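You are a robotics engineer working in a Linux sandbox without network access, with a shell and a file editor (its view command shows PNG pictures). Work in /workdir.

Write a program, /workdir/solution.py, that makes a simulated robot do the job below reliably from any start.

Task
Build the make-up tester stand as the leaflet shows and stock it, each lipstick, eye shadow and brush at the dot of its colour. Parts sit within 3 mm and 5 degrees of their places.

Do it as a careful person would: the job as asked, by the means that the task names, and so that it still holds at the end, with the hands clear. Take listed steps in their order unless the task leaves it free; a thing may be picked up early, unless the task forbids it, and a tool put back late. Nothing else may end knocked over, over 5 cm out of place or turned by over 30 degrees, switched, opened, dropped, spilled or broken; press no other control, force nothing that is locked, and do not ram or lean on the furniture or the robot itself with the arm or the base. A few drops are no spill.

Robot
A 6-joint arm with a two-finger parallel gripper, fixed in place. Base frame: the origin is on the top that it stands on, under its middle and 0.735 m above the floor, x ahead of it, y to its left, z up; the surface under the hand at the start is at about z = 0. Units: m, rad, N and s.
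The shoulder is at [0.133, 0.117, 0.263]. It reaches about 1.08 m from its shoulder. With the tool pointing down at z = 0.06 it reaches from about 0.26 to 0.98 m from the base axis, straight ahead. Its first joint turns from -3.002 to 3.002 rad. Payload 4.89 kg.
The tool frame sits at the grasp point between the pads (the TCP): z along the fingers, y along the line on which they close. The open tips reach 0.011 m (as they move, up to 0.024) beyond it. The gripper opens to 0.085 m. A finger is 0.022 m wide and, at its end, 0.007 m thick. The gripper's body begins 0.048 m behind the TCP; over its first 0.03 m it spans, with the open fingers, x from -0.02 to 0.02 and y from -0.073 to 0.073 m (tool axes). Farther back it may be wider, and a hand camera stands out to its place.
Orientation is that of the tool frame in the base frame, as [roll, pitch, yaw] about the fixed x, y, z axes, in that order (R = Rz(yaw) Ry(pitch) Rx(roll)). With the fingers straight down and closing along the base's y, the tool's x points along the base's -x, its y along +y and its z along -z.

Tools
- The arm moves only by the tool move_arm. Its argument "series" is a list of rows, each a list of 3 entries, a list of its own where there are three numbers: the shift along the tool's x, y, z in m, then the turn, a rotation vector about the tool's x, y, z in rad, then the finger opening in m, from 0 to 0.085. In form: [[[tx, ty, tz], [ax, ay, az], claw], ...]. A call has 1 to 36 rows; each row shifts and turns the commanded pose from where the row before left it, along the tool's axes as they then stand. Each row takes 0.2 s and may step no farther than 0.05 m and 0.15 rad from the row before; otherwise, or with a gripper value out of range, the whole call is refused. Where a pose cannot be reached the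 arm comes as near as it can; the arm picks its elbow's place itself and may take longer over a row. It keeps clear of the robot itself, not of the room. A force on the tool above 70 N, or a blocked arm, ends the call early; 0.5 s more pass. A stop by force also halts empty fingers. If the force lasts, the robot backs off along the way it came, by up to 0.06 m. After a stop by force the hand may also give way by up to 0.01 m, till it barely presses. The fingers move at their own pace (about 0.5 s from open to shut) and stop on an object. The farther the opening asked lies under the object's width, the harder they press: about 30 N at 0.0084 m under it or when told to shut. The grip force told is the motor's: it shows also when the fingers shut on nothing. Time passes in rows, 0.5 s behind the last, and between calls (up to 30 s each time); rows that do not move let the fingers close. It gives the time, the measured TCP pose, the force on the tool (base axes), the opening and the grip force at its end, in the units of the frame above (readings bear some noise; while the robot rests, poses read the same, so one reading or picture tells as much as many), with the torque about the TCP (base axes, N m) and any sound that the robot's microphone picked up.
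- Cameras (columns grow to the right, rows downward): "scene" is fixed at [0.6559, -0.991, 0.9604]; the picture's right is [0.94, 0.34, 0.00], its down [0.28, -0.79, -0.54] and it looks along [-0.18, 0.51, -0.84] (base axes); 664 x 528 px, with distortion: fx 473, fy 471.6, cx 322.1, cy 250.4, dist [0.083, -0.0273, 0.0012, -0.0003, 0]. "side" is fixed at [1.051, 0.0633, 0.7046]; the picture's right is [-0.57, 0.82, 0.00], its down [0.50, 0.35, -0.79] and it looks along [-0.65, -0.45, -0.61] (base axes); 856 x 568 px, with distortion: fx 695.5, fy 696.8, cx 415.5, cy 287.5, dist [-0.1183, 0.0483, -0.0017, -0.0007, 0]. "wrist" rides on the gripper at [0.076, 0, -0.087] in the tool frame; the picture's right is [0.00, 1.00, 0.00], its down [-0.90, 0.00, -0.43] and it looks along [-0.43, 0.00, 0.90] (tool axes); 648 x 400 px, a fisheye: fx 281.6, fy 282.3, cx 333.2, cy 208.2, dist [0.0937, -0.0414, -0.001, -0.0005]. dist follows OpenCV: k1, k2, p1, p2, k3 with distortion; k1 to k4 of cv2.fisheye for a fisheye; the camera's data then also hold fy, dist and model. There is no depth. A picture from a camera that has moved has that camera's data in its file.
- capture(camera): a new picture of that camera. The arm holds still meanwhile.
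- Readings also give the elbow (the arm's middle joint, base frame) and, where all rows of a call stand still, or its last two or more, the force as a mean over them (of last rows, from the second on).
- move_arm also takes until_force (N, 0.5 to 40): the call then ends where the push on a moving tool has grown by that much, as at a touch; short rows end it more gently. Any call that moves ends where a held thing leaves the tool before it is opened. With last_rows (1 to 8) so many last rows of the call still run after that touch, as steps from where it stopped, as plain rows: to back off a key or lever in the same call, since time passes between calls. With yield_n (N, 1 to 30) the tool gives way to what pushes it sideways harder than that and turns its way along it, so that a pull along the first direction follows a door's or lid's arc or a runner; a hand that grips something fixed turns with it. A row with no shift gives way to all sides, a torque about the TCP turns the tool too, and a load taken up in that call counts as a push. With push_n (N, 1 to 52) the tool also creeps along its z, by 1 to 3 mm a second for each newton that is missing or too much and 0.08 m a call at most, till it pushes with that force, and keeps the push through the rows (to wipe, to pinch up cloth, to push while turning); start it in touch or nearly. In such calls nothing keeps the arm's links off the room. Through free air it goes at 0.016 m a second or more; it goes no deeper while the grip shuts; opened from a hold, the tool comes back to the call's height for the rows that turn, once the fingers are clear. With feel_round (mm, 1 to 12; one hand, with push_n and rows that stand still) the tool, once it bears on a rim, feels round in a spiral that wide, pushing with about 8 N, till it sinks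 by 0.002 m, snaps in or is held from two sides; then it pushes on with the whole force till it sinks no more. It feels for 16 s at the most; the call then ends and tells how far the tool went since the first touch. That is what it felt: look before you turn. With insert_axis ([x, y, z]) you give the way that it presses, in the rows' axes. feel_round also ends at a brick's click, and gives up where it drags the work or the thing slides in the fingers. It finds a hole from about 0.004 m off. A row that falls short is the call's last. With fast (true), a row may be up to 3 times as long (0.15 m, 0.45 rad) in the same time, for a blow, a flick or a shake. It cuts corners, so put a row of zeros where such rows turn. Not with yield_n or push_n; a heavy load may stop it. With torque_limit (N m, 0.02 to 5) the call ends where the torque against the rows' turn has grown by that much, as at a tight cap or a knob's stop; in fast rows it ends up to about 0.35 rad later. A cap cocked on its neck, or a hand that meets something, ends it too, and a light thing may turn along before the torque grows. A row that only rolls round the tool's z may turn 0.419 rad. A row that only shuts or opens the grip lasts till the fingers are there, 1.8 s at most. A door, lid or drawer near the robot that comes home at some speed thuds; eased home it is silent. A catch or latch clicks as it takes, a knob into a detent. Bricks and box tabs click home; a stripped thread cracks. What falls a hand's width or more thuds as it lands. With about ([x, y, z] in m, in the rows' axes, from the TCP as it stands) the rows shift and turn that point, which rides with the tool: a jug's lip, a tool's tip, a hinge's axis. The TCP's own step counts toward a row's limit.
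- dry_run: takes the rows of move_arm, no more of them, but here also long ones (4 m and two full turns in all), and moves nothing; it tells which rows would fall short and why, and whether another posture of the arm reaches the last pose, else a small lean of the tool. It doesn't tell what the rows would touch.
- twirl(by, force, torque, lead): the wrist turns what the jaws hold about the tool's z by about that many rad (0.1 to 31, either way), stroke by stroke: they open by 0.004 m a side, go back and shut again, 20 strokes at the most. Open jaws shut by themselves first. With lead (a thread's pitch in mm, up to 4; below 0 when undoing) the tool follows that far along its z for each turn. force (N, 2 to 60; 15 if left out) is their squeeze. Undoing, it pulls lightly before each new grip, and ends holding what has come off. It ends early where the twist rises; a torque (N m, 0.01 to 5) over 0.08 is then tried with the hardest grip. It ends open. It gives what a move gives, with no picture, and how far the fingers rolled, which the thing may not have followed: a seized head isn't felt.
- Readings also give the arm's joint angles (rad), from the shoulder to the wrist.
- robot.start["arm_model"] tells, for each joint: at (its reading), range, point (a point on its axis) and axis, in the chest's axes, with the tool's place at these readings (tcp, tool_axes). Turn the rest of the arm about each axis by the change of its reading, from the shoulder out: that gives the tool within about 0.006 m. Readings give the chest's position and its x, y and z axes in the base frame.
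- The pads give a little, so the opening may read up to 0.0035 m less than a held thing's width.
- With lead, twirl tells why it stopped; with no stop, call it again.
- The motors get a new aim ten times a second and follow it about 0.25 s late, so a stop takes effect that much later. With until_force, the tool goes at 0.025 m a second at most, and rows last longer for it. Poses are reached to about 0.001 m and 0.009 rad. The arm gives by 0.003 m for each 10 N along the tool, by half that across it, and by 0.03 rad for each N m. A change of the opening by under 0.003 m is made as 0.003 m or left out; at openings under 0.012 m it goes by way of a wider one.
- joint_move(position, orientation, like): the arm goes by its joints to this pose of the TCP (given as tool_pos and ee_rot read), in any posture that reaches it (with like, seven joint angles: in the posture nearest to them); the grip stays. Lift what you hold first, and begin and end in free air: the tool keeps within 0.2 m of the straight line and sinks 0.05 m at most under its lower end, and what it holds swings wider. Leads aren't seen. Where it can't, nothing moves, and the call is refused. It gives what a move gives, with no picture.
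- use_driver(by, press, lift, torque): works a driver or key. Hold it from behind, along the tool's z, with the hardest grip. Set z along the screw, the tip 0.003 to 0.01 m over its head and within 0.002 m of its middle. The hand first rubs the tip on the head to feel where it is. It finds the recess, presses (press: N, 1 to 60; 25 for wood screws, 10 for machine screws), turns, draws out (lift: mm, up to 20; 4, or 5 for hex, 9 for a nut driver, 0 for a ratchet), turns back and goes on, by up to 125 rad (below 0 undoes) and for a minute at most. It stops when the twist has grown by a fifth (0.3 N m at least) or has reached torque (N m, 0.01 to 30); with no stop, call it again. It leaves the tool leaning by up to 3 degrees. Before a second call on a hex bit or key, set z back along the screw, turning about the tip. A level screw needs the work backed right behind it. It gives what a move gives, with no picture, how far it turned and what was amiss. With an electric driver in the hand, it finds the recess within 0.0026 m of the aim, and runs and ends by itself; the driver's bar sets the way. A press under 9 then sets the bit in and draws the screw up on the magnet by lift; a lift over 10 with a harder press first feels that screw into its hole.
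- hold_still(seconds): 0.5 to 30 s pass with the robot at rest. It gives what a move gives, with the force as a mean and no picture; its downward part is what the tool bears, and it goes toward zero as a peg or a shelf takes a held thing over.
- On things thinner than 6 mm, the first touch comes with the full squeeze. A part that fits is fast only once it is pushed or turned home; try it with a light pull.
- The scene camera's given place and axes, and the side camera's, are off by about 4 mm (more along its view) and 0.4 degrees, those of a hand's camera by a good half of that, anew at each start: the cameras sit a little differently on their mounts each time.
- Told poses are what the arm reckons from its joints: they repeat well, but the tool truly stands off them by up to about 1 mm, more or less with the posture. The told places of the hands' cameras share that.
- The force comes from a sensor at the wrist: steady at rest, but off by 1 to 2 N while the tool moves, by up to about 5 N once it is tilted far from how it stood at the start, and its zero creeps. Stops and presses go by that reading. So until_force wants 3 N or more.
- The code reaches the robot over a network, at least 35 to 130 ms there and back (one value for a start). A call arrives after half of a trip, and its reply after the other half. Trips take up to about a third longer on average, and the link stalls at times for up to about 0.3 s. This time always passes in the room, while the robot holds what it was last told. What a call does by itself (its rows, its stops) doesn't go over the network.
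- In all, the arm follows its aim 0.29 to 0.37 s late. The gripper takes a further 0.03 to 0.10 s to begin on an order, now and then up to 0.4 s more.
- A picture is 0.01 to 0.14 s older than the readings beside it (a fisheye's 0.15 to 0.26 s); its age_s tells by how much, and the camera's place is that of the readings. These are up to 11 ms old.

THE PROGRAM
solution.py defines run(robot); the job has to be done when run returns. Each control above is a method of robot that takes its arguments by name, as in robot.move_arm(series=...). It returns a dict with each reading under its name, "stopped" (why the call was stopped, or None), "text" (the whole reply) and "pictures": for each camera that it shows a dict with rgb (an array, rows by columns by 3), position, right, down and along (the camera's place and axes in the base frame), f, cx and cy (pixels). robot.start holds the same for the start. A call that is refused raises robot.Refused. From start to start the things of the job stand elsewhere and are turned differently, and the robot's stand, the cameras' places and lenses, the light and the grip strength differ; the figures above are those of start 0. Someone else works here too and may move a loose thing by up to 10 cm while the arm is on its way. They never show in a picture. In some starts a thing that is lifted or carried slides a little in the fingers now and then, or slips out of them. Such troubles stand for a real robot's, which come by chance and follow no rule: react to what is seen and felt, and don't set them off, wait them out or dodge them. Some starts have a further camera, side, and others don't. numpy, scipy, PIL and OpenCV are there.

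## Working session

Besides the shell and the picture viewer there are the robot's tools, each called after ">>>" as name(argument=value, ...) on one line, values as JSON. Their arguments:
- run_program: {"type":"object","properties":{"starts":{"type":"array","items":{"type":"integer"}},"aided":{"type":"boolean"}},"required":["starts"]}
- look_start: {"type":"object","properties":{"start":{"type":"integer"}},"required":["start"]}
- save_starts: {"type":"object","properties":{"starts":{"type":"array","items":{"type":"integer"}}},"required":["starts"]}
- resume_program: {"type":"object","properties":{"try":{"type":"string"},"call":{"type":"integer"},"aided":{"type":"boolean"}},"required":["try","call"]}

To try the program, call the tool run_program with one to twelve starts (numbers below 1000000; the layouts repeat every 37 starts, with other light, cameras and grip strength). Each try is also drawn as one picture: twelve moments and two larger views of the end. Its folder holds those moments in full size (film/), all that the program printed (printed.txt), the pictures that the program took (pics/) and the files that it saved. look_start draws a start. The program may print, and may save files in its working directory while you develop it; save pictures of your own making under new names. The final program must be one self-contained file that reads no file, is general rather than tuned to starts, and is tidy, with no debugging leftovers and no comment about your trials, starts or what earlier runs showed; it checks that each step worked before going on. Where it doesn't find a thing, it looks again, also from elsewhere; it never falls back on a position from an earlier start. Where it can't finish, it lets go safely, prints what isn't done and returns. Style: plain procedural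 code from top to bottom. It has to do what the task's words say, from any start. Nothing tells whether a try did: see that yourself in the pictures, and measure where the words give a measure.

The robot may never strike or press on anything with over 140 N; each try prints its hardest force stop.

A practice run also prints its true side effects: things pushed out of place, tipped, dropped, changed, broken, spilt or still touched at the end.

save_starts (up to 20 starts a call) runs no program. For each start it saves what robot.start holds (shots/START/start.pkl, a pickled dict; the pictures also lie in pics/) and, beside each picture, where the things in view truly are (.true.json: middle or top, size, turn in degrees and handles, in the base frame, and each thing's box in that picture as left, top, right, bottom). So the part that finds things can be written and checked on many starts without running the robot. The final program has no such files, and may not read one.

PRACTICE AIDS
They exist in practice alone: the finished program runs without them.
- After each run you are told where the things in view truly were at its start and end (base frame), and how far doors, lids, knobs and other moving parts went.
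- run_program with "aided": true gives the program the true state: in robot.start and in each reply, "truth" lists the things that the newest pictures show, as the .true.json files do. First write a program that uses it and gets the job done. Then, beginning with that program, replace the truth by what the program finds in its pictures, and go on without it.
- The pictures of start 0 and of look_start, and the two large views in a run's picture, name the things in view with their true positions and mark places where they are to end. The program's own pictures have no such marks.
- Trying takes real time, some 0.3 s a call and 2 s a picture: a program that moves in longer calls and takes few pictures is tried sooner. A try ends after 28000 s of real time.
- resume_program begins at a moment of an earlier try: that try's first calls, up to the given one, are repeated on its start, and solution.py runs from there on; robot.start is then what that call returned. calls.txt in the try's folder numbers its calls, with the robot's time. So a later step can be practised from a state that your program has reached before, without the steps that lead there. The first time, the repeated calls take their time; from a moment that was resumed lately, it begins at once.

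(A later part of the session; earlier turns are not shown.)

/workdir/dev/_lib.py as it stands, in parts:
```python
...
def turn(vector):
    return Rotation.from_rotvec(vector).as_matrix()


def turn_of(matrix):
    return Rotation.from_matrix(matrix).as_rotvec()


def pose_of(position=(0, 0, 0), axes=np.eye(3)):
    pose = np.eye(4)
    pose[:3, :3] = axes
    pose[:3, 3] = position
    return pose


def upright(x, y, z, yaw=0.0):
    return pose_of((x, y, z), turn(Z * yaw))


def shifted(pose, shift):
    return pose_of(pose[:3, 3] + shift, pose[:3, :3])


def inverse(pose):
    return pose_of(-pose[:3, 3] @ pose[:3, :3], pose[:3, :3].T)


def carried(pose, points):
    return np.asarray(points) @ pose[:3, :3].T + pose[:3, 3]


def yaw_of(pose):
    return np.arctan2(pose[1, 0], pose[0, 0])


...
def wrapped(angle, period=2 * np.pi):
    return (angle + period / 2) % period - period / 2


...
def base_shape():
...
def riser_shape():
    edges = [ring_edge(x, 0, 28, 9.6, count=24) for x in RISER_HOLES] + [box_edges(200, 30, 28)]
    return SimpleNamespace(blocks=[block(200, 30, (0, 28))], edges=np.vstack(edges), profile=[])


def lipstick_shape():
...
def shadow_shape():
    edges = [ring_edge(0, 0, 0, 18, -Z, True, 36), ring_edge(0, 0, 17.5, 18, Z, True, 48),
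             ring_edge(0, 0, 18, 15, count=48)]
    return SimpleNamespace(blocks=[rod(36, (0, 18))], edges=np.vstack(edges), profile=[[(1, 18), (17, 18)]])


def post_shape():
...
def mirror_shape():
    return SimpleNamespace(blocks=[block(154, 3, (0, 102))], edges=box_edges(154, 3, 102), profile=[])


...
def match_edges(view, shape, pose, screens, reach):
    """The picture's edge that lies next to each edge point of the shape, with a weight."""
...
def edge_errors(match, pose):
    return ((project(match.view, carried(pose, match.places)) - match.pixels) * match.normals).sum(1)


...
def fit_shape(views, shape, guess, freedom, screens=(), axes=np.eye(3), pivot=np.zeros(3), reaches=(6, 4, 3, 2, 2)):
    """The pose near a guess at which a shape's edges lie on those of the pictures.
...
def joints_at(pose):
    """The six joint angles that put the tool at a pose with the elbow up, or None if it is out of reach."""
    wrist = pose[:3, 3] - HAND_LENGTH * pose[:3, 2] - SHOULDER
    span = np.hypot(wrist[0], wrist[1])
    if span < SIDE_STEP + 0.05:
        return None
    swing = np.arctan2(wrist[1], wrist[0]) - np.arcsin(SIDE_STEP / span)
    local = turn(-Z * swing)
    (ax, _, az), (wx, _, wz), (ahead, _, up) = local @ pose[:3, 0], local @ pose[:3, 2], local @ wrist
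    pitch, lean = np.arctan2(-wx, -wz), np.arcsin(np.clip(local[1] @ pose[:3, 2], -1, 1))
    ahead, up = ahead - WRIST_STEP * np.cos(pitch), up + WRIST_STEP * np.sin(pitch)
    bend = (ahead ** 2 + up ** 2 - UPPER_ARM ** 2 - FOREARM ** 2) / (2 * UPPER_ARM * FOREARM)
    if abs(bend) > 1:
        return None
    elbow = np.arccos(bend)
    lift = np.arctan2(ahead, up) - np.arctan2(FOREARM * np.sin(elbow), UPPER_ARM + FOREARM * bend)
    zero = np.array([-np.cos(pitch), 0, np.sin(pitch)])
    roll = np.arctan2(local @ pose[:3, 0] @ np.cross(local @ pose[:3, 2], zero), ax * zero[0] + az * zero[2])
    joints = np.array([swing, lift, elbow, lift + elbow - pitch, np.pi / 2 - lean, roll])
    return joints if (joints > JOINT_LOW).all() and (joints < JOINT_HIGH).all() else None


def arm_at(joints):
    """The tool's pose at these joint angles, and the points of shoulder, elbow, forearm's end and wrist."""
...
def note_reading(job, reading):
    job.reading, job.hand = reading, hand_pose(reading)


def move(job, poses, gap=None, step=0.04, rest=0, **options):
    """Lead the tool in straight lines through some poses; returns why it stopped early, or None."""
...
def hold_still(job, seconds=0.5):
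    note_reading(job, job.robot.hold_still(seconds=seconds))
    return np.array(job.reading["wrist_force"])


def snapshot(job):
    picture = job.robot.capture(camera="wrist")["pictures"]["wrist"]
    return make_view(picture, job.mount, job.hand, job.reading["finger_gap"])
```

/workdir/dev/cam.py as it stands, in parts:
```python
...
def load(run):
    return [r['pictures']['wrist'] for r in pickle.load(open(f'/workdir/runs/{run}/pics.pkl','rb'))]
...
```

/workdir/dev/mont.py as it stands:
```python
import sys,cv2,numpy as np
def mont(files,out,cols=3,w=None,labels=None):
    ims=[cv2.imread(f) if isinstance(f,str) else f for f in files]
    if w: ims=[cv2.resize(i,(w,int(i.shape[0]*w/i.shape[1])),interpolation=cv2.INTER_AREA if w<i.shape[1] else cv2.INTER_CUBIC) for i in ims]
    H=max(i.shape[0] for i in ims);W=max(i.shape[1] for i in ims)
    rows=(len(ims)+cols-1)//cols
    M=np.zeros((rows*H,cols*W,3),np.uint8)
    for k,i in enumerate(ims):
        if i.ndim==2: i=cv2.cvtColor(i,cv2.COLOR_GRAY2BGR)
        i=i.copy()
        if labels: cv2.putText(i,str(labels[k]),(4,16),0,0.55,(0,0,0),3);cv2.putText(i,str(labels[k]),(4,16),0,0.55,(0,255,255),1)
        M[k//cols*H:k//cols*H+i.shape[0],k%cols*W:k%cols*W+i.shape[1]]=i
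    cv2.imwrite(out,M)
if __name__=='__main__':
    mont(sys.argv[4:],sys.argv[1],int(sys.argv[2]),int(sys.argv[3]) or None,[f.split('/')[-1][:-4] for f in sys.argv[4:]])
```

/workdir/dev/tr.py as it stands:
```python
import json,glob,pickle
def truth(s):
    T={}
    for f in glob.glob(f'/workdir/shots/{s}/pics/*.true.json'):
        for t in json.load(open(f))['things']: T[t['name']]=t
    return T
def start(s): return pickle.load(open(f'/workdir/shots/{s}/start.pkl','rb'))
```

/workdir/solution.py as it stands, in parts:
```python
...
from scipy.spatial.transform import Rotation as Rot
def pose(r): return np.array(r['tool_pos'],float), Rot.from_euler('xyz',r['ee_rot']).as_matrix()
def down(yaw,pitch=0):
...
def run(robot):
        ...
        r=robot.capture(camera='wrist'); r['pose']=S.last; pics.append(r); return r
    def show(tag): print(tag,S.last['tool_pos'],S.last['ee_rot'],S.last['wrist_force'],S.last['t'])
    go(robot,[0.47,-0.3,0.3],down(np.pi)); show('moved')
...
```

```bash
cd /workdir; cat > dev/exp_common.py <<'E'

import pickle
def P(*a): print(*[np.round(x,4).tolist() if isinstance(x,np.ndarray) else x for x in a])
def DOWN(x,y,z,yaw): return pose_of((x,y,z),turn(Z*yaw)@np.diag([1.,-1,-1]))
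def goto(job,pose,gap=None,rest=2):
    q0=np.delete(job.reading['joint angles'],2); q1=joints_at(pose)
    n=int(np.ceil(np.abs(q1-q0).max()/0.12))+1
    path=[]
    for s in np.linspace(0,1,n+1)[1:]:
        p=arm_at(q0+(q1-q0)*s)[0]; p[2,3]=job.aim[2,3]+(pose[2,3]-job.aim[2,3])*s; path.append(p)
    path[-1]=pose
    return move(job,path,gap,rest=rest)
def up(job,z): 
    p=job.aim.copy(); p[2,3]=z; return move(job,[p],rest=1)
def snap(job,tag):
    v=snapshot(job); job.log.append((tag,v.told,v.hand,v.gap,job.reading['t'])); return v
def begin(robot):
    job=SimpleNamespace(robot=robot,gap=OPEN,mount=np.eye(4),log=[]); note_reading(job,robot.start); job.aim=job.hand
    job.T={t['name']:t for t in robot.start['truth']} if isinstance(robot.start['truth'],list) else None
    return job
def tpose(t): return upright(t['centre'][0],t['centre'][1],t['foot_top_z'][0],np.radians(t['yaw']))
def over(p,z,yaw,back=0.05): return DOWN(p[0]-back*np.cos(yaw),p[1]-back*np.sin(yaw),z,yaw)
def calibrate(job,base):
    S=base_shape(); views=[]; q=joints_at(DOWN(*base[:2,3],0.15,np.pi))
    for a in (-2.2,-0.7,0.7,2.2):
        goto(job,over(base[:2,3],0.12,np.pi+q[0]+a)); views.append(snap(job,'cal'))
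    ms=[]
    for v in views:
        f=fit_shape([v],S,base,[0.01,0.01,0.005,0.01,0.01,0.05],reaches=(10,8,5,3,2)); P('cal',f.share,f.pose[:3,3])
        ms.append(match_edges(v,S,f.pose,(),2))
    def err(x):
        for m in ms: m.view.pose=m.view.told@pose_of(x[:3],turn(x[3:6]))
        return np.concatenate([edge_errors(m,upright(x[6],x[7],0,x[8]))*np.sqrt(m.weights) for m in ms])
    r=least_squares(err,np.r_[np.zeros(6),base[:2,3],yaw_of(base)],loss='cauchy',f_scale=0.4,x_scale=0.001)
    x=r.x; job.mount=pose_of(x[:3],turn(x[3:6])); P('mount',x[:3]*1000,np.degrees(x[3:6]),'med',np.median(np.abs(r.fun)))
    return upright(x[6],x[7],0,x[8])
def say(job,tag):
    t=job.reading['text'].split('\n'); extra=[l for l in t if not l.startswith(('t:','tool_pos','ee_rot','wrist_f','ft_t','finger_g','grasp_f','joint','elbow','chest'))]
    r=job.reading; P(tag,'t',r['t'],r['tool_pos'],'F',r['wrist_force'],'T',r['ft_torque'],'gap',r['finger_gap'],r['grasp_force'],'|',r['stopped'],'|',extra)
def best_yaw(p,z,yaws):
    c=[(abs(joints_at(DOWN(p[0],p[1],z,y))[5]),y) for y in yaws if joints_at(DOWN(p[0],p[1],z,y)) is not None]
    return min(c)[1]
E
cat > dev/exp1.py <<'E'
def transfer(job,name,shape,guess,seat,h,w,rim,yaws_pick,yaws_place,off=(0,0),zlook=0.12,zc=0.16,feel=3,push=10):
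    yaw=best_yaw(guess[:2,3],h,yaws_pick)
    goto(job,over(guess[:2,3],zc,yaw,0.06),w+0.014); goto(job,over(guess[:2,3],zlook,yaw,0.06)); v1=snap(job,name)
    goto(job,over(guess[:2,3],zlook,yaw,0.0)); v2=snap(job,name)
    f=fit_shape([v1,v2],shape,guess,[0.01,0.01,0.002,0.002,0.002,0.1 if len(yaws_pick)==2 else 1e-4]); P(name,f.pose[:3,3],f.share)
    if len(yaws_pick)==2: yaw+=wrapped(yaw_of(f.pose)-yaw,np.pi)
    G=DOWN(*f.pose[:2,3],f.pose[2,3]+h,yaw)
    move(job,[shifted(G,Z*0.05),G],rest=1); say(job,'at'); move(job,[G],w-0.009,rest=3); say(job,'gripped')
    held=inverse(job.hand)@f.pose; P('held',held[:3,3]*1000)
    up(job,zc); snap(job,'held '+name); say(job,'lifted')
    yp=best_yaw(job.base[:2,3],h,[yaw_of(job.base)+y for y in yaws_place])
    goto(job,over(job.base[:2,3],zc,yp,0.03)); v=snap(job,'base')
    fb=fit_shape([v],base_shape(),job.base,[0.01,0.01,0.0003,0.001,0.001,0.05],[(job.hand@held,shape.blocks)]); P('base',fb.pose[:3,3],fb.share); job.base=fb.pose
    S=job.base@upright(seat[0]*MM,seat[1]*MM,rim*MM); 
    tgt=pose_of(S[:3,3]+carried(pose_of((0,0,0),job.base[:3,:3]),[off[0]*MM,off[1]*MM,0]),turn(Z*(yp-yaw+yaw_of(f.pose))))
    H=tgt@inverse(held)
    goto(job,shifted(H,Z*(zc-H[2,3]))); move(job,[shifted(H,Z*0.004)],rest=2); v=snap(job,'above '+name)
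    P('err',(job.hand@held)[:3,3]*1000-tgt[:3,3]*1000)
    fh=fit_shape([v],shape,job.hand@held,[0.003,0.0003,0.003,0.003,0.03,0.003],axes=job.hand[:3,:3],pivot=inverse(held)[:3,3]); P('inhand',(inverse(job.hand)@fh.pose)[:3,3]*1000,turn_of(job.hand[:3,:3].T@fh.pose[:3,:3]@held[:3,:3].T),fh.share,fh.doubt*1000)
    move(job,[shifted(H,-Z*0.03)],step=0.002,until_force=4); say(job,'touch'); P('foot z',(job.hand@held)[2,3]*1000)
    move(job,[job.aim],rest=5,push_n=push,feel_round=feel); say(job,'feel'); P('foot',carried(inverse(job.base),(job.hand@held)[:3,3])*1000)
    job.aim=job.hand; hold_still(job); say(job,'still'); snap(job,'in '+name)
    move(job,[job.aim],w+0.008,rest=3); say(job,'open'); up(job,zc); snap(job,'after '+name)
def run(robot):
    job=begin(robot); T=job.T
    up(job,0.25); b=tpose(T['tester stand base']); goto(job,over(b[:2,3],0.25,np.pi),0.0)
    job.base=calibrate(job,b)
    p=carried(job.base,[-0.02,0.045,0]); goto(job,DOWN(p[0],p[1],0.055,np.pi)); move(job,[DOWN(p[0],p[1],0.03,np.pi)],step=0.002,until_force=4); say(job,'touch base'); P(hold_still(job)); say(job,'still'); up(job,0.2)
    try:
        r=tpose(T['lipstick riser']); transfer(job,'riser',riser_shape(),r,(ROW_X,8),0.034,0.029,22.5,[yaw_of(r),yaw_of(r)+np.pi],[0,np.pi])
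        Y4=[0,1.57,3.14,4.71]
        for n,i,off in (('orange lipstick',2,(0,0)),('beige lipstick',0,(1.2,0))):
            transfer(job,n,lipstick_shape(),tpose(T[n]),(ROW_X+RISER_HOLES[i],8),0.046,0.0176,44.5,Y4,[0,np.pi],off)
        for n,i,off in (('blue eye shadow',0,(0,0)),('green eye shadow',2,(0,1.2))):
            transfer(job,n,shadow_shape(),tpose(T[n]),WELLS[i],0.031,0.036,22.5,Y4,[np.pi/2,-np.pi/2],off,zlook=0.11)
        R=tpose(T['eye brush']); y=[yaw_of(R),yaw_of(R)+np.pi]
        for x,i,off in ((-0.105,0,(0,0)),(-0.055,1,(0.8,0.8))):
            transfer(job,'post',post_shape(),R@upright(x,0,0),POST_HOLES[i],0.105,0.014,22.5,y,[0,np.pi],off,zlook=0.18,zc=0.27)
        transfer(job,'mirror',mirror_shape(),R@upright(0,0.06,0),(ROW_X,63),0.1,0.003,138,y,[0,np.pi],zlook=0.17,zc=0.27)
    finally:
        pickle.dump((job.log,job.mount),open('log.pkl','wb'))
E
cat src/[abde]_*.py dev/exp_common.py dev/exp1.py > solution.py
```

```text
(no output)
```

>>> run_program(starts=[33], aided=true)

```text
start 33: the program crashed; ended at 357 s after 165 calls; force stops 0; side effects: none; picture: runs/005_start33/film.png
truly, at the start (base frame, m): tester stand base middle [0.499, -0.001, 0.012], turned 40.0 degrees; lipstick riser middle [0.36, -0.31, 0.018], turned 44.0 degrees; beige lipstick middle [0.694, 0.203, 0.04], turned 167.0 degrees; pink lipstick middle [0.629, 0.261, 0.04], turned 150.0 degrees; orange lipstick middle [0.756, 0.276, 0.04], turned 45.0 degrees; red lipstick middle [0.556, 0.232, 0.036], turned -101.0 degrees; purple lipstick middle [0.608, 0.167, 0.04], turned -87.0 degrees; brown lipstick middle [0.686, 0.296, 0.04], turned -155.0 degrees; blue eye shadow middle [0.81, 0.161, 0.013], turned -66.0 degrees;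 teal eye shadow middle [0.696, 0.124, 0.013], turned 45.0 degrees; green eye shadow middle [0.816, 0.283, 0.013], turned 55.0 degrees; yellow eye shadow middle [0.766, 0.111, 0.013], turned 45.0 degrees; grey eye shadow middle [0.753, 0.181, 0.013], turned 45.0 degrees; bronzer brush middle [0.316, -0.183, 0.071], turned 44.0 degrees; blush brush middle [0.352, -0.148, 0.067], turned 44.0 degrees; eye brush middle [0.279, -0.217, 0.062], turned 44.0 degrees
truly, at the end (base frame, m): 
014 22.2 | None | ['mean force: [0.25, 1.4, 6.33]']
open t 295.4 [0.3889, -0.0663, 0.1236] F [0.1, 0.3, 0.2] T [-0.04, 0.0, 0.03] gap 0.0224 0.0 | None | ['mean force: [0.03, 0.22, 0.29]']
post [0.2405, -0.2563, 0.0044] 0.19912222
at t 313.5 [0.2426, -0.2586, 0.1076] F [-0.1, 0.1, 0.4] T [-0.01, -0.02, 0.03] gap 0.0284 0.0 | None | []
gripped t 315.1 [0.2426, -0.2586, 0.1077] F [-0.1, 0.2, 0.6] T [-0.01, -0.04, 0.02] gap 0.014 22.3 | None | ['mean force: [-0.02, 0.19, 0.66]']
held [0.6489, -3.1778, 103.2717]
lifted t 317.0 [0.2422, -0.2579, 0.2676] F [0.3, 0.1, -1.1] T [-0.02, 0.05, 0.01] gap 0.014 21.6 | None | []
base [0.4928, 0.0031, 0.0001] 0.6447861
err [-2.8934, -0.0832, -0.9001]
inhand [0.1829, -3.1856, 102.942] [0.0001, -0.0021, -0.0] 0.09569832 [1.4481, 0.2675, 1.2278, 2.848, 19.9856, 2.9989]
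touch t 334.1 [0.457, 0.088, 0.1034] F [0.3, 0.1, 0.5] T [-0.02, 0.04, 0.02] gap 0.014 22.5 | stopped in row 13: the force on the tool changed by as much as was asked; the commanded pose now lies on the row's line, as far along as the tool got | ["stopped in row 13: the force on the tool changed by as much as was asked; the commanded pose now lies on the row's line, as far along as the tool got"]
foot z 0.12145771633433056
feel t 351.4 [0.4561, 0.0903, 0.1016] F [0.4, -2.2, 8.4] T [-0.2, -0.14, 0.01] gap 0.014 21.7 | None | ['mean force: [-0.25, -0.14, 7.31]', 'the tool went since the first touch: [-0.001, 0.0023, -0.0019]']
foot [60.8845, 68.1071, -1.7762]
still t 352.4 [0.4565, 0.0902, 0.1016] F [-0.3, -1.9, 8.3] T [-0.13, 0.02, 0.0] gap 0.014 21.7 | None | ['mean force: [-0.39, -1.94, 8.13]']
open t 354.8 [0.4564, 0.0902, 0.1015] F [-0.4, -0.1, 0.1] T [0.02, -0.06, 0.0] gap 0.0224 0.1 | None | ['mean force: [-0.23, 0.12, 0.23]']
Traceback (most recent call last):
  File "solution.py", line 586, in run
    transfer(job,'mirror',mirror_shape(),R@upright(0,0.06,0),(ROW_X,63),0.1,0.003,138,y,[0,np.pi],zlook=0.17,zc=0.27)
    ~~~~~~~~^^^^^^^^^^^^^^^^^^^^^^^^^^^^^^^^^^^^^^^^^^^^^^^^^^^^^^^^^^^^^^^^^^^^^^^^^^^^^^^^^^^^^^^^^^^^^^^^^^^^^^^^^
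  File "solution.py", line 549, in transfer
    yaw=best_yaw(guess[:2,3],h,yaws_pick)
  File "solution.py", line 547, in best_yaw
    return min(c)[1]
           ~~~^^^
ValueError: min() iterable argument is empty
```

```bash
cd /workdir; sed -e "s/stopped in row \([0-9]*\): the force on the tool changed by as much as was asked[^|]*/TOUCH \1 /; s/\[\"TOUCH.*//" runs/005_start33/printed.txt | grep -v '^at \|^open\|^gripped\|^still' | cut -c1-250 | head -75
```

```text
cal 0.98870057 [0.4983, -0.0015, 0.0005]
cal 0.99671054 [0.5007, -0.0025, 0.0006]
cal 0.97727275 [0.5014, -0.0001, 0.0007]
cal 0.9934211 [0.4995, 0.0013, 0.0009]
mount [-11.4236, -0.27, 0.6494] [-0.1099, 10.2, -21.05] med 0.1861084748020663
touch base t 28.0 [0.4507, 0.0013, 0.0471] F [0.5, -0.2, 1.1] T [0.01, 0.04, 0.02] gap 0.0 19.5 | TOUCH 6 | ["stopped in row 6: the force on the tool changed by as much as was asked; the commanded pose now lies on the row's line, as far along as the 
[0.5, 0.0, 0.1]
riser [0.36, -0.3097, 0.0051] 0.114417434
held [0.2054, 0.6334, 35.4603]
lifted t 45.7 [0.3591, -0.3086, 0.1621] F [0.1, 0.4, -1.7] T [-0.06, 0.0, 0.0] gap 0.03 25.7 | None | []
base [0.4979, -0.0017, 0.0] 0.26150087
err [-1.0951, -0.2105, 2.8179]
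inhand [0.2669, 0.5839, 37.2031] [0.0001, 0.0076, 0.0] 0.1990371 [0.1892, 0.1502, 0.388, 2.9881, 7.4994, 2.4026]
touch t 61.8 [0.481, -0.0179, 0.0596] F [0.3, -0.1, 1.1] T [0.1, -0.01, 0.02] gap 0.03 26.2 | TOUCH 3 | ["stopped in row 3: the force on the tool changed by as much as was asked; the commanded pose now lies on the row's line, as far along as the tool
foot z 24.138952074271337
feel t 79.0 [0.4795, -0.0162, 0.0576] F [-1.4, -1.0, 5.8] T [0.03, -0.01, -0.04] gap 0.03 25.5 | None | ['mean force: [0.01, 0.08, 6.36]', 'the tool went since the first touch: [-0.0014, 0.0016, -0.0021]']
foot [-21.753, 10.3922, 22.1177]
orange lipstick [0.7556, 0.277, 0.0038] 0.16355878
held [4.2034, 3.4413, 43.5802]
lifted t 96.2 [0.7598, 0.2732, 0.1578] F [0.3, 0.0, -0.5] T [0.0, 0.04, -0.01] gap 0.018 23.0 | None | []
base [0.4981, -0.0008, 0.0001] 0.23674574
err [-0.409, 1.0731, 4.7804]
inhand [4.3377, 3.2733, 43.3434] [-0.0, 0.0051, -0.0001] 0.1975814 [0.9422, 0.1922, 1.2621, 2.9444, 18.7848, 2.9984]
touch t 104.4 [0.4788, -0.0287, 0.0929] F [0.6, 0.0, 2.2] T [-0.01, 0.1, 0.01] gap 0.018 23.7 | TOUCH 2 | ["stopped in row 2: the force on the tool changed by as much as was asked; the commanded pose now lies on the row's line, as far along as the to
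foot z 49.35946487952236
feel t 109.4 [0.4764, -0.028, 0.0779] F [0.3, 0.5, 1.2] T [-0.07, 0.08, 0.01] gap 0.018 23.3 | stopped in row 6: it sank and bears again, or is held from two sides; the commanded pose is now the measured one | ['mean force: [0.08, 0.53, 6.27]', 'the 
foot [-38.2494, 11.3003, 34.3194]
beige lipstick [0.695, 0.2022, 0.0041] 0.10484369
held [-0.2872, 0.1523, 46.5125]
lifted t 125.6 [0.6945, 0.2021, 0.1597] F [-0.1, 0.1, -0.3] T [-0.01, 0.0, 0.01] gap 0.0176 18.4 | None | []
base [0.4983, -0.001, 0.0] 0.22331698
err [-0.2546, 0.0699, 4.0514]
inhand [1.8063, 0.2991, 44.7197] [-0.0003, 0.0067, -0.0] 0.3399629 [0.8485, 0.2074, 1.0827, 2.8866, 13.4727, 3.0]
touch t 135.3 [0.4456, -0.0911, 0.0825] F [0.6, 0.3, 0.7] T [-0.05, 0.06, 0.01] gap 0.0176 19.4 | TOUCH 9 | ["stopped in row 9: the force on the tool changed by as much as was asked; the commanded pose now lies on the row's line, as far along as the 
foot z 35.98847355195107
feel t 152.7 [0.4442, -0.0933, 0.0821] F [2.1, -0.8, 7.4] T [-0.12, 0.05, 0.05] gap 0.0176 19.3 | None | ['mean force: [0.09, 0.28, 7.99]', 'the tool went since the first touch: [-0.0013, -0.0023, -0.0004]']
foot [-106.3058, 7.1182, 35.5506]
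blue eye shadow [0.8109, 0.1612, 0.0041] 0.17238481
held [-6.2246, -6.6534, 26.7307]
lifted t 169.8 [0.8056, 0.1677, 0.1563] F [0.2, 0.0, -0.5] T [-0.03, 0.03, 0.0] gap 0.036 20.4 | None | []
base [0.4977, -0.001, 0.0001] 0.15287171
err [-1.1673, 1.6933, 1.2005]
inhand [-6.9907, -6.7059, 27.2229] [0.0, 0.0011, 0.0] 0.12501039 [1.1001, 0.2526, 1.1777, 2.9848, 27.2357, 2.9985]
touch t 177.7 [0.4985, -0.1071, 0.0498] F [-0.1, -0.2, 0.5] T [0.03, 0.0, 0.01] gap 0.036 20.7 | TOUCH 3 | ["stopped in row 3: the force on the tool changed by as much as was asked; the commanded pose now lies on the row's line, as far along as the t
foot z 23.00711596146654
feel t 194.9 [0.496, -0.109, 0.0499] F [1.8, -0.5, 8.1] T [0.07, -0.1, -0.02] gap 0.036 20.5 | None | ['mean force: [0.19, 0.04, 7.98]', 'the tool went since the first touch: [-0.0026, -0.0016, -0.0001]']
foot [-103.9265, -52.93, 23.0212]
green eye shadow [0.8164, 0.2833, 0.0041] 0.14727217
held [-5.9497, -5.5554, 27.9998]
lifted t 214.4 [0.8105, 0.2889, 0.1553] F [0.1, 0.1, -0.4] T [-0.02, 0.01, 0.01] gap 0.0352 19.6 | None | []
base [0.498, -0.0008, 0.0002] 0.15644822
err [-2.034, 1.4193, 0.2226]
inhand [-5.8281, -5.5204, 28.1518] [-0.0001, 0.0075, -0.0] 0.21468376 [0.8377, 0.2582, 1.2671, 2.9846, 20.6452, 2.9988]
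touch t 223.1 [0.5421, -0.0163, 0.0509] F [-0.1, -0.1, 1.0] T [-0.01, -0.04, 0.02] gap 0.0352 19.8 | TOUCH 3 | ["stopped in row 3: the force on the tool changed by as much as was asked; the commanded pose now lies on the row's line, as far along as t
foot z 22.885067694152706
feel t 240.3 [0.5401, -0.0147, 0.0507] F [-2.5, -1.0, 10.2] T [0.04, -0.08, 0.01] gap 0.0352 19.8 | None | ['mean force: [-0.16, -0.05, 7.91]', 'the tool went since the first touch: [-0.0022, 0.0017, -0.0004]']
foot [0.7887, -49.9022, 22.5462]
post [0.2034, -0.2896, 0.0042] 0.12543137
held [0.7089, -6.0872, 102.7255]
lifted t 260.0 [0.2089, -0.2943, 0.268] F [0.3, 0.4, -1.5] T [-0.04, 0.03, 0.01] gap 0.014 21.9 | None | []
base [0.4969, -0.0, 0.0002] 0.24325863
err [-1.6963, -2.0213, 0.8797]
inhand [5.3749, -5.8064, 102.293] [-0.0003, -0.0005, 0.0002] 0.31733128 [0.9494, 0.1525, 0.873, 2.6061, 27.0417, 2.9862]
touch t 275.0 [0.3881, -0.064, 0.1259] F [0.4, -0.2, 0.7] T [0.0, 0.02, 0.04] gap 0.014 22.1 | TOUCH 3 | ["stopped in row 3: the force on the tool changed by as much as was asked; the commanded pose now lies on the row's line, as far along as the too
foot z 23.143710247396072
feel t 292.2 [0.3889, -0.0662, 0.1236] F [0.2, 1.6, 6.3] T [0.07, -0.08, 0.04] gap 0.014 21.8 | None | ['mean force: [-0.25, 0.29, 7.3]', 'the tool went since the first touch: [0.0006, -0.0022, -0.0023]']
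foot [-107.4638, 61.4445, 20.6982]
post [0.2405, -0.2563, 0.0044] 0.19912222
held [0.6489, -3.1778, 103.2717]
lifted t 317.0 [0.2422, -0.2579, 0.2676] F [0.3, 0.1, -1.1] T [-0.02, 0.05, 0.01] gap 0.014 21.6 | None | []
base [0.4928, 0.0031, 0.0001] 0.6447861
err [-2.8934, -0.0832, -0.9001]
inhand [0.1829, -3.1856, 102.942] [0.0001, -0.0021, -0.0] 0.09569832 [1.4481, 0.2675, 1.2278, 2.848, 19.9856, 2.9989]
touch t 334.1 [0.457, 0.088, 0.1034] F [0.3, 0.1, 0.5] T [-0.02, 0.04, 0.02] gap 0.014 22.5 | TOUCH 13 | ["stopped in row 13: the force on the tool changed by as much as was asked; the commanded pose now lies on the row's line, as far along as the to
foot z 0.12145771633433056
```

```bash
cd /workdir; python3 - <<'E'
s=open('dev/exp_common.py').read()
s=s.replace("""    for a in (-2.2,-0.7,0.7,2.2):
        goto(job,over(base[:2,3],0.12,np.pi+q[0]+a)); views.append(snap(job,'cal'))""","""    y0=yaw_of(base)+np.pi/2; y0=np.pi+q[0]+wrapped(y0-np.pi-q[0]+np.pi/2,np.pi)-np.pi/2
    for a,dx,z in ((0,-0.06,0.10),(0,0.06,0.14),(np.pi,0.06,0.10),(np.pi,-0.06,0.14)):
        goto(job,over(carried(base,[dx,0,0]),z,y0+a,0.04)); views.append(snap(job,'cal'))""")
s=s.replace("for m in ms])\n    r=least","for m in ms]+[x[:3]/0.006,x[3:6]/0.012])\n    r=least")
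s=s.replace("extra=[l for l in t if not l.startswith(('t:',","extra=[l for l in t if not l.startswith(('stopped','mean','t:',").replace("'|',r['stopped'],","'|',str(r['stopped'])[11:55],")
open('dev/exp_common.py','w').write(s)
s=open('dev/exp1.py').read()
s=s.replace("        transfer(job,'mirror'","        #transfer(job,'mirror'").replace("say(job,'at'); ","").replace("; say(job,'gripped')","").replace("; say(job,'open')","").replace("; say(job,'lifted')","")
open('dev/exp1.py','w').write(s)
E
cat src/[abde]_*.py dev/exp_common.py dev/exp1.py > solution.py
```

```text
(no output)
```

>>> run_program(starts=[33], aided=true)

```text
start 33: the program ran to its end; ended at 307 s after 164 calls; force stops 0; side effects: none; picture: runs/006_start33/film.png
truly, at the start (base frame, m): tester stand base middle [0.499, -0.001, 0.012], turned 40.0 degrees; lipstick riser middle [0.36, -0.31, 0.018], turned 44.0 degrees; beige lipstick middle [0.694, 0.203, 0.04], turned 167.0 degrees; pink lipstick middle [0.629, 0.261, 0.04], turned 150.0 degrees; orange lipstick middle [0.756, 0.276, 0.04], turned 45.0 degrees; red lipstick middle [0.556, 0.232, 0.036], turned -101.0 degrees; purple lipstick middle [0.608, 0.167, 0.04], turned -87.0 degrees; brown lipstick middle [0.686, 0.296, 0.04], turned -155.0 degrees; blue eye shadow middle [0.81, 0.161, 0.013], turned -66.0 degrees; teal eye shadow middle [0.696, 0.124, 0.013], turned 45.0 degrees; green eye shadow middle [0.816, 0.283, 0.013], turned 55.0 degrees; yellow eye shadow middle [0.766, 0.111, 0.013], turned 45.0 degrees; grey eye shadow middle [0.753, 0.181, 0.013], turned 45.0 degrees; bronzer brush middle [0.316, -0.183, 0.071], turned 44.0 degrees; blush brush middle [0.352, -0.148, 0.067],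 turned 44.0 degrees; eye brush middle [0.279, -0.217, 0.062], turned 44.0 degrees
truly, at the end (base frame, m): tester stand base middle [0.497, -0.002, 0.012], turned 40.0 degrees; lipstick riser middle [0.475, -0.011, 0.031], turned -140.0 degrees; beige lipstick middle [0.412, -0.063, 0.066], turned -153.0 degrees; pink lipstick middle [0.629, 0.261, 0.04], turned 150.0 degrees; orange lipstick middle [0.462, -0.021, 0.066], turned 85.0 degrees; red lipstick middle [0.575, 0.219, 0.016], turned -144.0 degrees; purple lipstick middle [0.608, 0.167, 0.04], turned -87.0 degrees; brown lipstick middle [0.686, 0.296, 0.04], turned -155.0 degrees; blue eye shadow middle [0.455, -0.11, 0.026], turned -116.0 degrees; teal eye shadow middle [0.696, 0.124, 0.013], turned 45.0 degrees; green eye shadow middle [0.534, -0.045, 0.026], turned 6.0 degrees; yellow eye shadow middle [0.766, 0.111, 0.013], turned 45.0 degrees; grey eye shadow middle [0.753, 0.181, 0.013], turned 45.0 degrees; bronzer brush middle [0.319, -0.187, 0.071], turned 42.0 degrees; blush brush middle [0.356, -0.154, 0.067], turned 42.0 degrees; eye brush middle [0.282, -0.221, 0.062], turned 42.0 degrees
ears again, or is held f | ['the tool went since the first touch: [0.0004, 0.0006, 0.0001]']
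foot [-101.8715, -55.9126, 16.7707]
still t 161.8 [0.4578, -0.109, 0.0486] F [-0.1, -0.5, 0.3] T [-0.04, 0.01, 0.0] gap 0.036 20.9 |  | []
green eye shadow [0.8171, 0.283, 0.0032] 0.8723607
held [0.1701, -0.2345, 31.7902]
base [0.4995, -0.0006, -0.0] 0.91814566
err [-0.476, 0.7803, 4.64]
inhand [0.4064, 0.0589, 32.1279] [-0.0008, 0.0071, 0.0] 0.56852907 [0.4327, 0.1436, 0.6847, 2.9271, 14.7797, 3.0]
touch t 190.1 [0.5354, -0.043, 0.0526] F [0.1, -0.3, 0.5] T [-0.05, -0.05, 0.01] gap 0.0352 19.5 | row 6: the force on the tool changed by as m | []
foot z 20.809005207292856
feel t 197.2 [0.5344, -0.0465, 0.0476] F [0.2, -0.2, 0.9] T [-0.03, 0.02, 0.01] gap 0.0352 19.9 | row 6: it sank and bears again, or is held f | ['the tool went since the first touch: [-0.001, -0.0035, -0.0048]']
foot [-3.2459, -57.3293, 15.8409]
still t 198.2 [0.5345, -0.0465, 0.0476] F [0.3, 0.5, 0.2] T [-0.06, 0.04, 0.03] gap 0.0352 19.6 |  | []
post [0.2038, -0.291, 0.0017] 0.6213592
held [-0.0498, -0.3836, 104.3618]
base [0.4987, -0.0022, -0.0001] 0.9263566
err [-0.644, 0.8446, 4.984]
inhand [-4.0892, -0.8647, 102.2499] [0.0028, -0.0197, -0.0001] 0.87323946 [0.978, 0.0966, 1.1234, 1.562, 15.2262, 2.9828]
touch t 231.1 [0.3781, -0.0198, 0.1071] F [0.2, -0.4, 0.5] T [0.03, -0.01, 0.02] gap 0.014 22.0 | row 15: the force on the tool changed by as  | []
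foot z 2.7376752617858795
feel t 248.3 [0.3766, -0.0212, 0.1051] F [1.8, 1.8, 5.2] T [0.1, -0.17, 0.02] gap 0.014 22.0 |  | ['the tool went since the first touch: [-0.0016, -0.0013, -0.002]']
foot [-105.5179, 62.89, 0.7869]
still t 249.4 [0.3766, -0.0212, 0.1051] F [1.9, 1.9, 5.2] T [0.07, -0.11, 0.02] gap 0.014 22.1 |  | []
post [0.2391, -0.2541, 0.0038] 0.41671467
held [0.8548, -2.586, 105.4357]
base [0.4985, -0.0025, -0.0001] 0.81650656
err [-5.0878, 1.0761, 0.7141]
inhand [-0.0866, -2.5252, 104.6058] [-0.0002, -0.0004, 0.0] 0.14614037 [1.883, 0.2054, 1.5961, 2.7576, 24.0004, 2.9937]
touch t 285.0 [0.4988, 0.0888, 0.1282] F [0.5, -0.3, 0.3] T [0.03, 0.04, 0.01] gap 0.014 21.6 | row 3: the force on the tool changed by as m | []
foot z 22.75757564769125
feel t 302.2 [0.4971, 0.0876, 0.1259] F [1.0, -1.4, 7.7] T [0.0, -0.1, 0.0] gap 0.014 22.2 |  | ['the tool went since the first touch: [-0.0019, -0.001, -0.0023]']
foot [56.1545, 67.0234, 20.5335]
still t 303.3 [0.497, 0.0877, 0.1259] F [1.0, -1.0, 7.4] T [-0.04, -0.1, 0.01] gap 0.014 22.0 |  | []
```

```bash
cd /workdir; cat runs/006_start33/printed.txt | cut -c1-250 | head -75
```

```text
cal 0.99671054 [0.5009, -0.0022, 0.0004]
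cal 0.9769737 [0.5007, -0.0022, 0.0007]
cal 1.0 [0.4986, 0.0008, 0.0004]
cal 0.9966858 [0.499, 0.0009, 0.0006]
mount [-0.2983, -2.2911, -0.3788] [-0.1233, 0.1317, 0.0137] med 0.1777848045200017
touch base t 25.3 [0.4561, 0.0211, 0.047] F [-0.2, 0.3, 1.1] T [-0.04, 0.0, 0.03] gap 0.0 19.3 | row 7: the force on the tool changed by as m | []
[-0.1, 0.1, 0.7]
still t 26.3 [0.4562, 0.0212, 0.047] F [-0.1, 0.1, 0.7] T [-0.03, 0.0, 0.03] gap 0.0 18.7 |  | []
riser [0.3611, -0.3101, 0.0022] 0.68858266
held [0.3954, 1.2113, 35.0752]
base [0.5001, -0.0008, 0.0001] 0.8939394
err [-1.1385, 0.7233, 4.4727]
inhand [-1.5319, 0.8507, 34.3746] [0.0003, -0.026, -0.002] 0.22456509 [0.1656, 0.1719, 0.2776, 2.9861, 6.1315, 2.1872]
touch t 57.3 [0.4788, -0.0089, 0.0563] F [0.3, 0.0, -1.4] T [-0.03, 0.05, 0.03] gap 0.03 25.7 | row 5: the force on the tool changed by as m | []
foot z 21.229192265302483
feel t 66.4 [0.4771, -0.0075, 0.0498] F [0.7, -0.1, 0.1] T [0.02, 0.05, 0.01] gap 0.03 26.0 | row 6: it sank and bears again, or is held f | ['the tool went since the first touch: [-0.0003, 0.0013, -0.0031]']
foot [-23.4344, 10.65, 14.6926]
still t 67.5 [0.477, -0.0077, 0.0498] F [0.3, 0.0, 0.3] T [-0.07, 0.14, -0.01] gap 0.03 26.5 |  | []
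orange lipstick [0.7574, 0.2762, 0.0047] 0.7734914
held [-0.2034, -0.0016, 46.1218]
base [0.5004, 0.0004, 0.0] 0.98039216
err [-0.0955, -0.1039, 3.1686]
inhand [0.4477, -0.2788, 46.4229] [-0.0003, 0.0137, 0.0] 0.7802408 [0.5887, 0.068, 0.7128, 2.3185, 8.8976, 2.9999]
touch t 91.3 [0.4657, -0.0189, 0.0765] F [0.0, -0.1, 1.0] T [0.0, -0.02, 0.04] gap 0.018 18.3 | row 11: the force on the tool changed by as  | []
foot z 30.37938888166062
feel t 97.3 [0.4652, -0.0166, 0.0768] F [0.4, 0.0, 0.4] T [-0.01, -0.04, 0.0] gap 0.018 19.2 | row 6: it sank and bears again, or is held f | ['the tool went since the first touch: [-0.0005, 0.0025, -0.0001]']
foot [-37.9483, 9.2953, 30.6685]
still t 98.3 [0.4651, -0.0166, 0.0768] F [0.3, 0.0, 0.7] T [0.03, -0.03, 0.0] gap 0.018 18.6 |  | []
beige lipstick [0.6952, 0.2025, 0.0046] 0.5867484
held [-0.2307, 0.3421, 45.5707]
base [0.5001, 0.0003, -0.0] 0.96568626
err [-0.5375, 0.3573, 3.3281]
inhand [0.3116, -0.2015, 45.6295] [0.0, 0.0071, 0.0] 0.68929255 [0.6559, 0.0781, 0.7878, 2.4955, 9.4927, 3.0]
touch t 122.1 [0.416, -0.0607, 0.0762] F [0.3, -0.1, 0.7] T [0.0, 0.06, 0.02] gap 0.0176 23.6 | row 11: the force on the tool changed by as  | []
foot z 30.62906135293029
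feel t 129.5 [0.4149, -0.0634, 0.0761] F [0.5, 0.4, -0.1] T [-0.06, 0.07, 0.0] gap 0.0176 23.1 | row 6: it sank and bears again, or is held f | ['the tool went since the first touch: [-0.0014, -0.0027, 0.0001]']
foot [-105.769, 7.1403, 30.5368]
still t 130.6 [0.415, -0.0634, 0.0761] F [0.3, 0.3, 0.1] T [-0.01, 0.05, 0.0] gap 0.0176 23.7 |  | []
blue eye shadow [0.8102, 0.1606, 0.0044] 0.8466201
held [-0.1577, 0.5935, 31.7906]
base [0.4995, -0.0005, 0.0] 0.8519737
err [-0.5667, -0.0828, 4.075]
inhand [-0.5913, 0.8293, 32.7683] [-0.0002, 0.0185, -0.0] 0.7042331 [0.3383, 0.1152, 0.4663, 2.905, 10.9279, 3.0]
touch t 154.9 [0.4571, -0.1096, 0.0488] F [0.4, 0.6, 0.8] T [-0.11, 0.04, 0.02] gap 0.036 20.1 | row 7: the force on the tool changed by as m | []
foot z 17.01041709025454
feel t 160.7 [0.4578, -0.109, 0.0486] F [0.0, -0.5, 0.7] T [-0.05, 0.0, 0.0] gap 0.036 20.4 | row 6: it sank and bears again, or is held f | ['the tool went since the first touch: [0.0004, 0.0006, 0.0001]']
foot [-101.8715, -55.9126, 16.7707]
still t 161.8 [0.4578, -0.109, 0.0486] F [-0.1, -0.5, 0.3] T [-0.04, 0.01, 0.0] gap 0.036 20.9 |  | []
green eye shadow [0.8171, 0.283, 0.0032] 0.8723607
held [0.1701, -0.2345, 31.7902]
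base [0.4995, -0.0006, -0.0] 0.91814566
err [-0.476, 0.7803, 4.64]
inhand [0.4064, 0.0589, 32.1279] [-0.0008, 0.0071, 0.0] 0.56852907 [0.4327, 0.1436, 0.6847, 2.9271, 14.7797, 3.0]
touch t 190.1 [0.5354, -0.043, 0.0526] F [0.1, -0.3, 0.5] T [-0.05, -0.05, 0.01] gap 0.0352 19.5 | row 6: the force on the tool changed by as m | []
foot z 20.809005207292856
feel t 197.2 [0.5344, -0.0465, 0.0476] F [0.2, -0.2, 0.9] T [-0.03, 0.02, 0.01] gap 0.0352 19.9 | row 6: it sank and bears again, or is held f | ['the tool went since the first touch: [-0.001, -0.0035, -0.0048]']
foot [-3.2459, -57.3293, 15.8409]
still t 198.2 [0.5345, -0.0465, 0.0476] F [0.3, 0.5, 0.2] T [-0.06, 0.04, 0.03] gap 0.0352 19.6 |  | []
post [0.2038, -0.291, 0.0017] 0.6213592
held [-0.0498, -0.3836, 104.3618]
base [0.4987, -0.0022, -0.0001] 0.9263566
err [-0.644, 0.8446, 4.984]
inhand [-4.0892, -0.8647, 102.2499] [0.0028, -0.0197, -0.0001] 0.87323946 [0.978, 0.0966, 1.1234, 1.562, 15.2262, 2.9828]
touch t 231.1 [0.3781, -0.0198, 0.1071] F [0.2, -0.4, 0.5] T [0.03, -0.01, 0.02] gap 0.014 22.0 | row 15: the force on the tool changed by as  | []
foot z 2.7376752617858795
feel t 248.3 [0.3766, -0.0212, 0.1051] F [1.8, 1.8, 5.2] T [0.1, -0.17, 0.02] gap 0.014 22.0 |  | ['the tool went since the first touch: [-0.0016, -0.0013, -0.002]']
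foot [-105.5179, 62.89, 0.7869]
still t 249.4 [0.3766, -0.0212, 0.1051] F [1.9, 1.9, 5.2] T [0.07, -0.11, 0.02] gap 0.014 22.1 |  | []
post [0.2391, -0.2541, 0.0038] 0.41671467
held [0.8548, -2.586, 105.4357]
base [0.4985, -0.0025, -0.0001] 0.81650656
err [-5.0878, 1.0761, 0.7141]
inhand [-0.0866, -2.5252, 104.6058] [-0.0002, -0.0004, 0.0] 0.14614037 [1.883, 0.2054, 1.5961, 2.7576, 24.0004, 2.9937]
touch t 285.0 [0.4988, 0.0888, 0.1282] F [0.5, -0.3, 0.3] T [0.03, 0.04, 0.01] gap 0.014 21.6 | row 3: the force on the tool changed by as m | []
foot z 22.75757564769125
```

```bash
cd /workdir; cat >> dev/dbg.py <<'E'
def pics(run):
    return sorted(glob.glob(f'/workdir/runs/{run}/pics/*_wrist.png'))[1:]
def picture(f):
    p=json.load(open(f[:-4]+'.json')); p['rgb']=cv2.imread(f)[...,::-1].copy(); return p
E
cd dev; python3 - <<'E'
from dbg import *
F=pics('006_start33'); log,mount=pickle.load(open('/workdir/runs/006_start33/log.pkl','rb'))
print(len(F),len(log)); print([(i,l[0],l[4]) for i,l in enumerate(log)])
K=[4,11,12,18,19,25,39,40,41,46,47,48]
mont([F[k] for k in K],'/workdir/v/a.png',3,None,[(k,log[k][0]) for k in K])
E
```

```text
53 53
[(0, 'cal', 7.4), (1, 'cal', 9.3), (2, 'cal', 15.9), (3, 'cal', 17.8), (4, 'riser', 36.0), (5, 'riser', 37.7), (6, 'held riser', 42.6), (7, 'base', 52.4), (8, 'above riser', 55.6), (9, 'in riser', 67.5), (10, 'after riser', 70.6), (11, 'orange lipstick', 75.6), (12, 'orange lipstick', 77.4), (13, 'held orange lipstick', 82.0), (14, 'base', 85.3), (15, 'above orange lipstick', 88.5), (16, 'in orange lipstick', 98.3), (17, 'after orange lipstick', 101.5), (18, 'beige lipstick', 106.3), (19, 'beige lipstick', 108.1), (20, 'held beige lipstick', 112.7), (21, 'base', 115.9), (22, 'above beige lipstick', 119.3), (23, 'in beige lipstick',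 130.6), (24, 'after beige lipstick', 133.8), (25, 'blue eye shadow', 139.2), (26, 'blue eye shadow', 141.2), (27, 'held blue eye shadow', 146.1), (28, 'base', 149.2), (29, 'above blue eye shadow', 152.8), (30, 'in blue eye shadow', 161.8), (31, 'after blue eye shadow', 165.0), (32, 'green eye shadow', 173.2), (33, 'green eye shadow', 175.1), (34, 'held green eye shadow', 180.0), (35, 'base', 185.1), (36, 'above green eye shadow', 188.3), (37, 'in green eye shadow', 198.2), (38, 'after green eye shadow', 201.4), (39, 'post', 208.8), (40, 'post', 210.5), (41, 'held post', 215.6), (42, 'base', 223.5), (43, 'above post', 227.5), (44, 'in post', 249.4), (45, 'after post', 253.4), (46, 'post', 264.2), (47, 'post', 265.9), (48, 'held post', 271.2), (49, 'base', 280.2), (50, 'above post', 283.8), (51, 'in post', 303.3), (52, 'after post', 307.3)]
```

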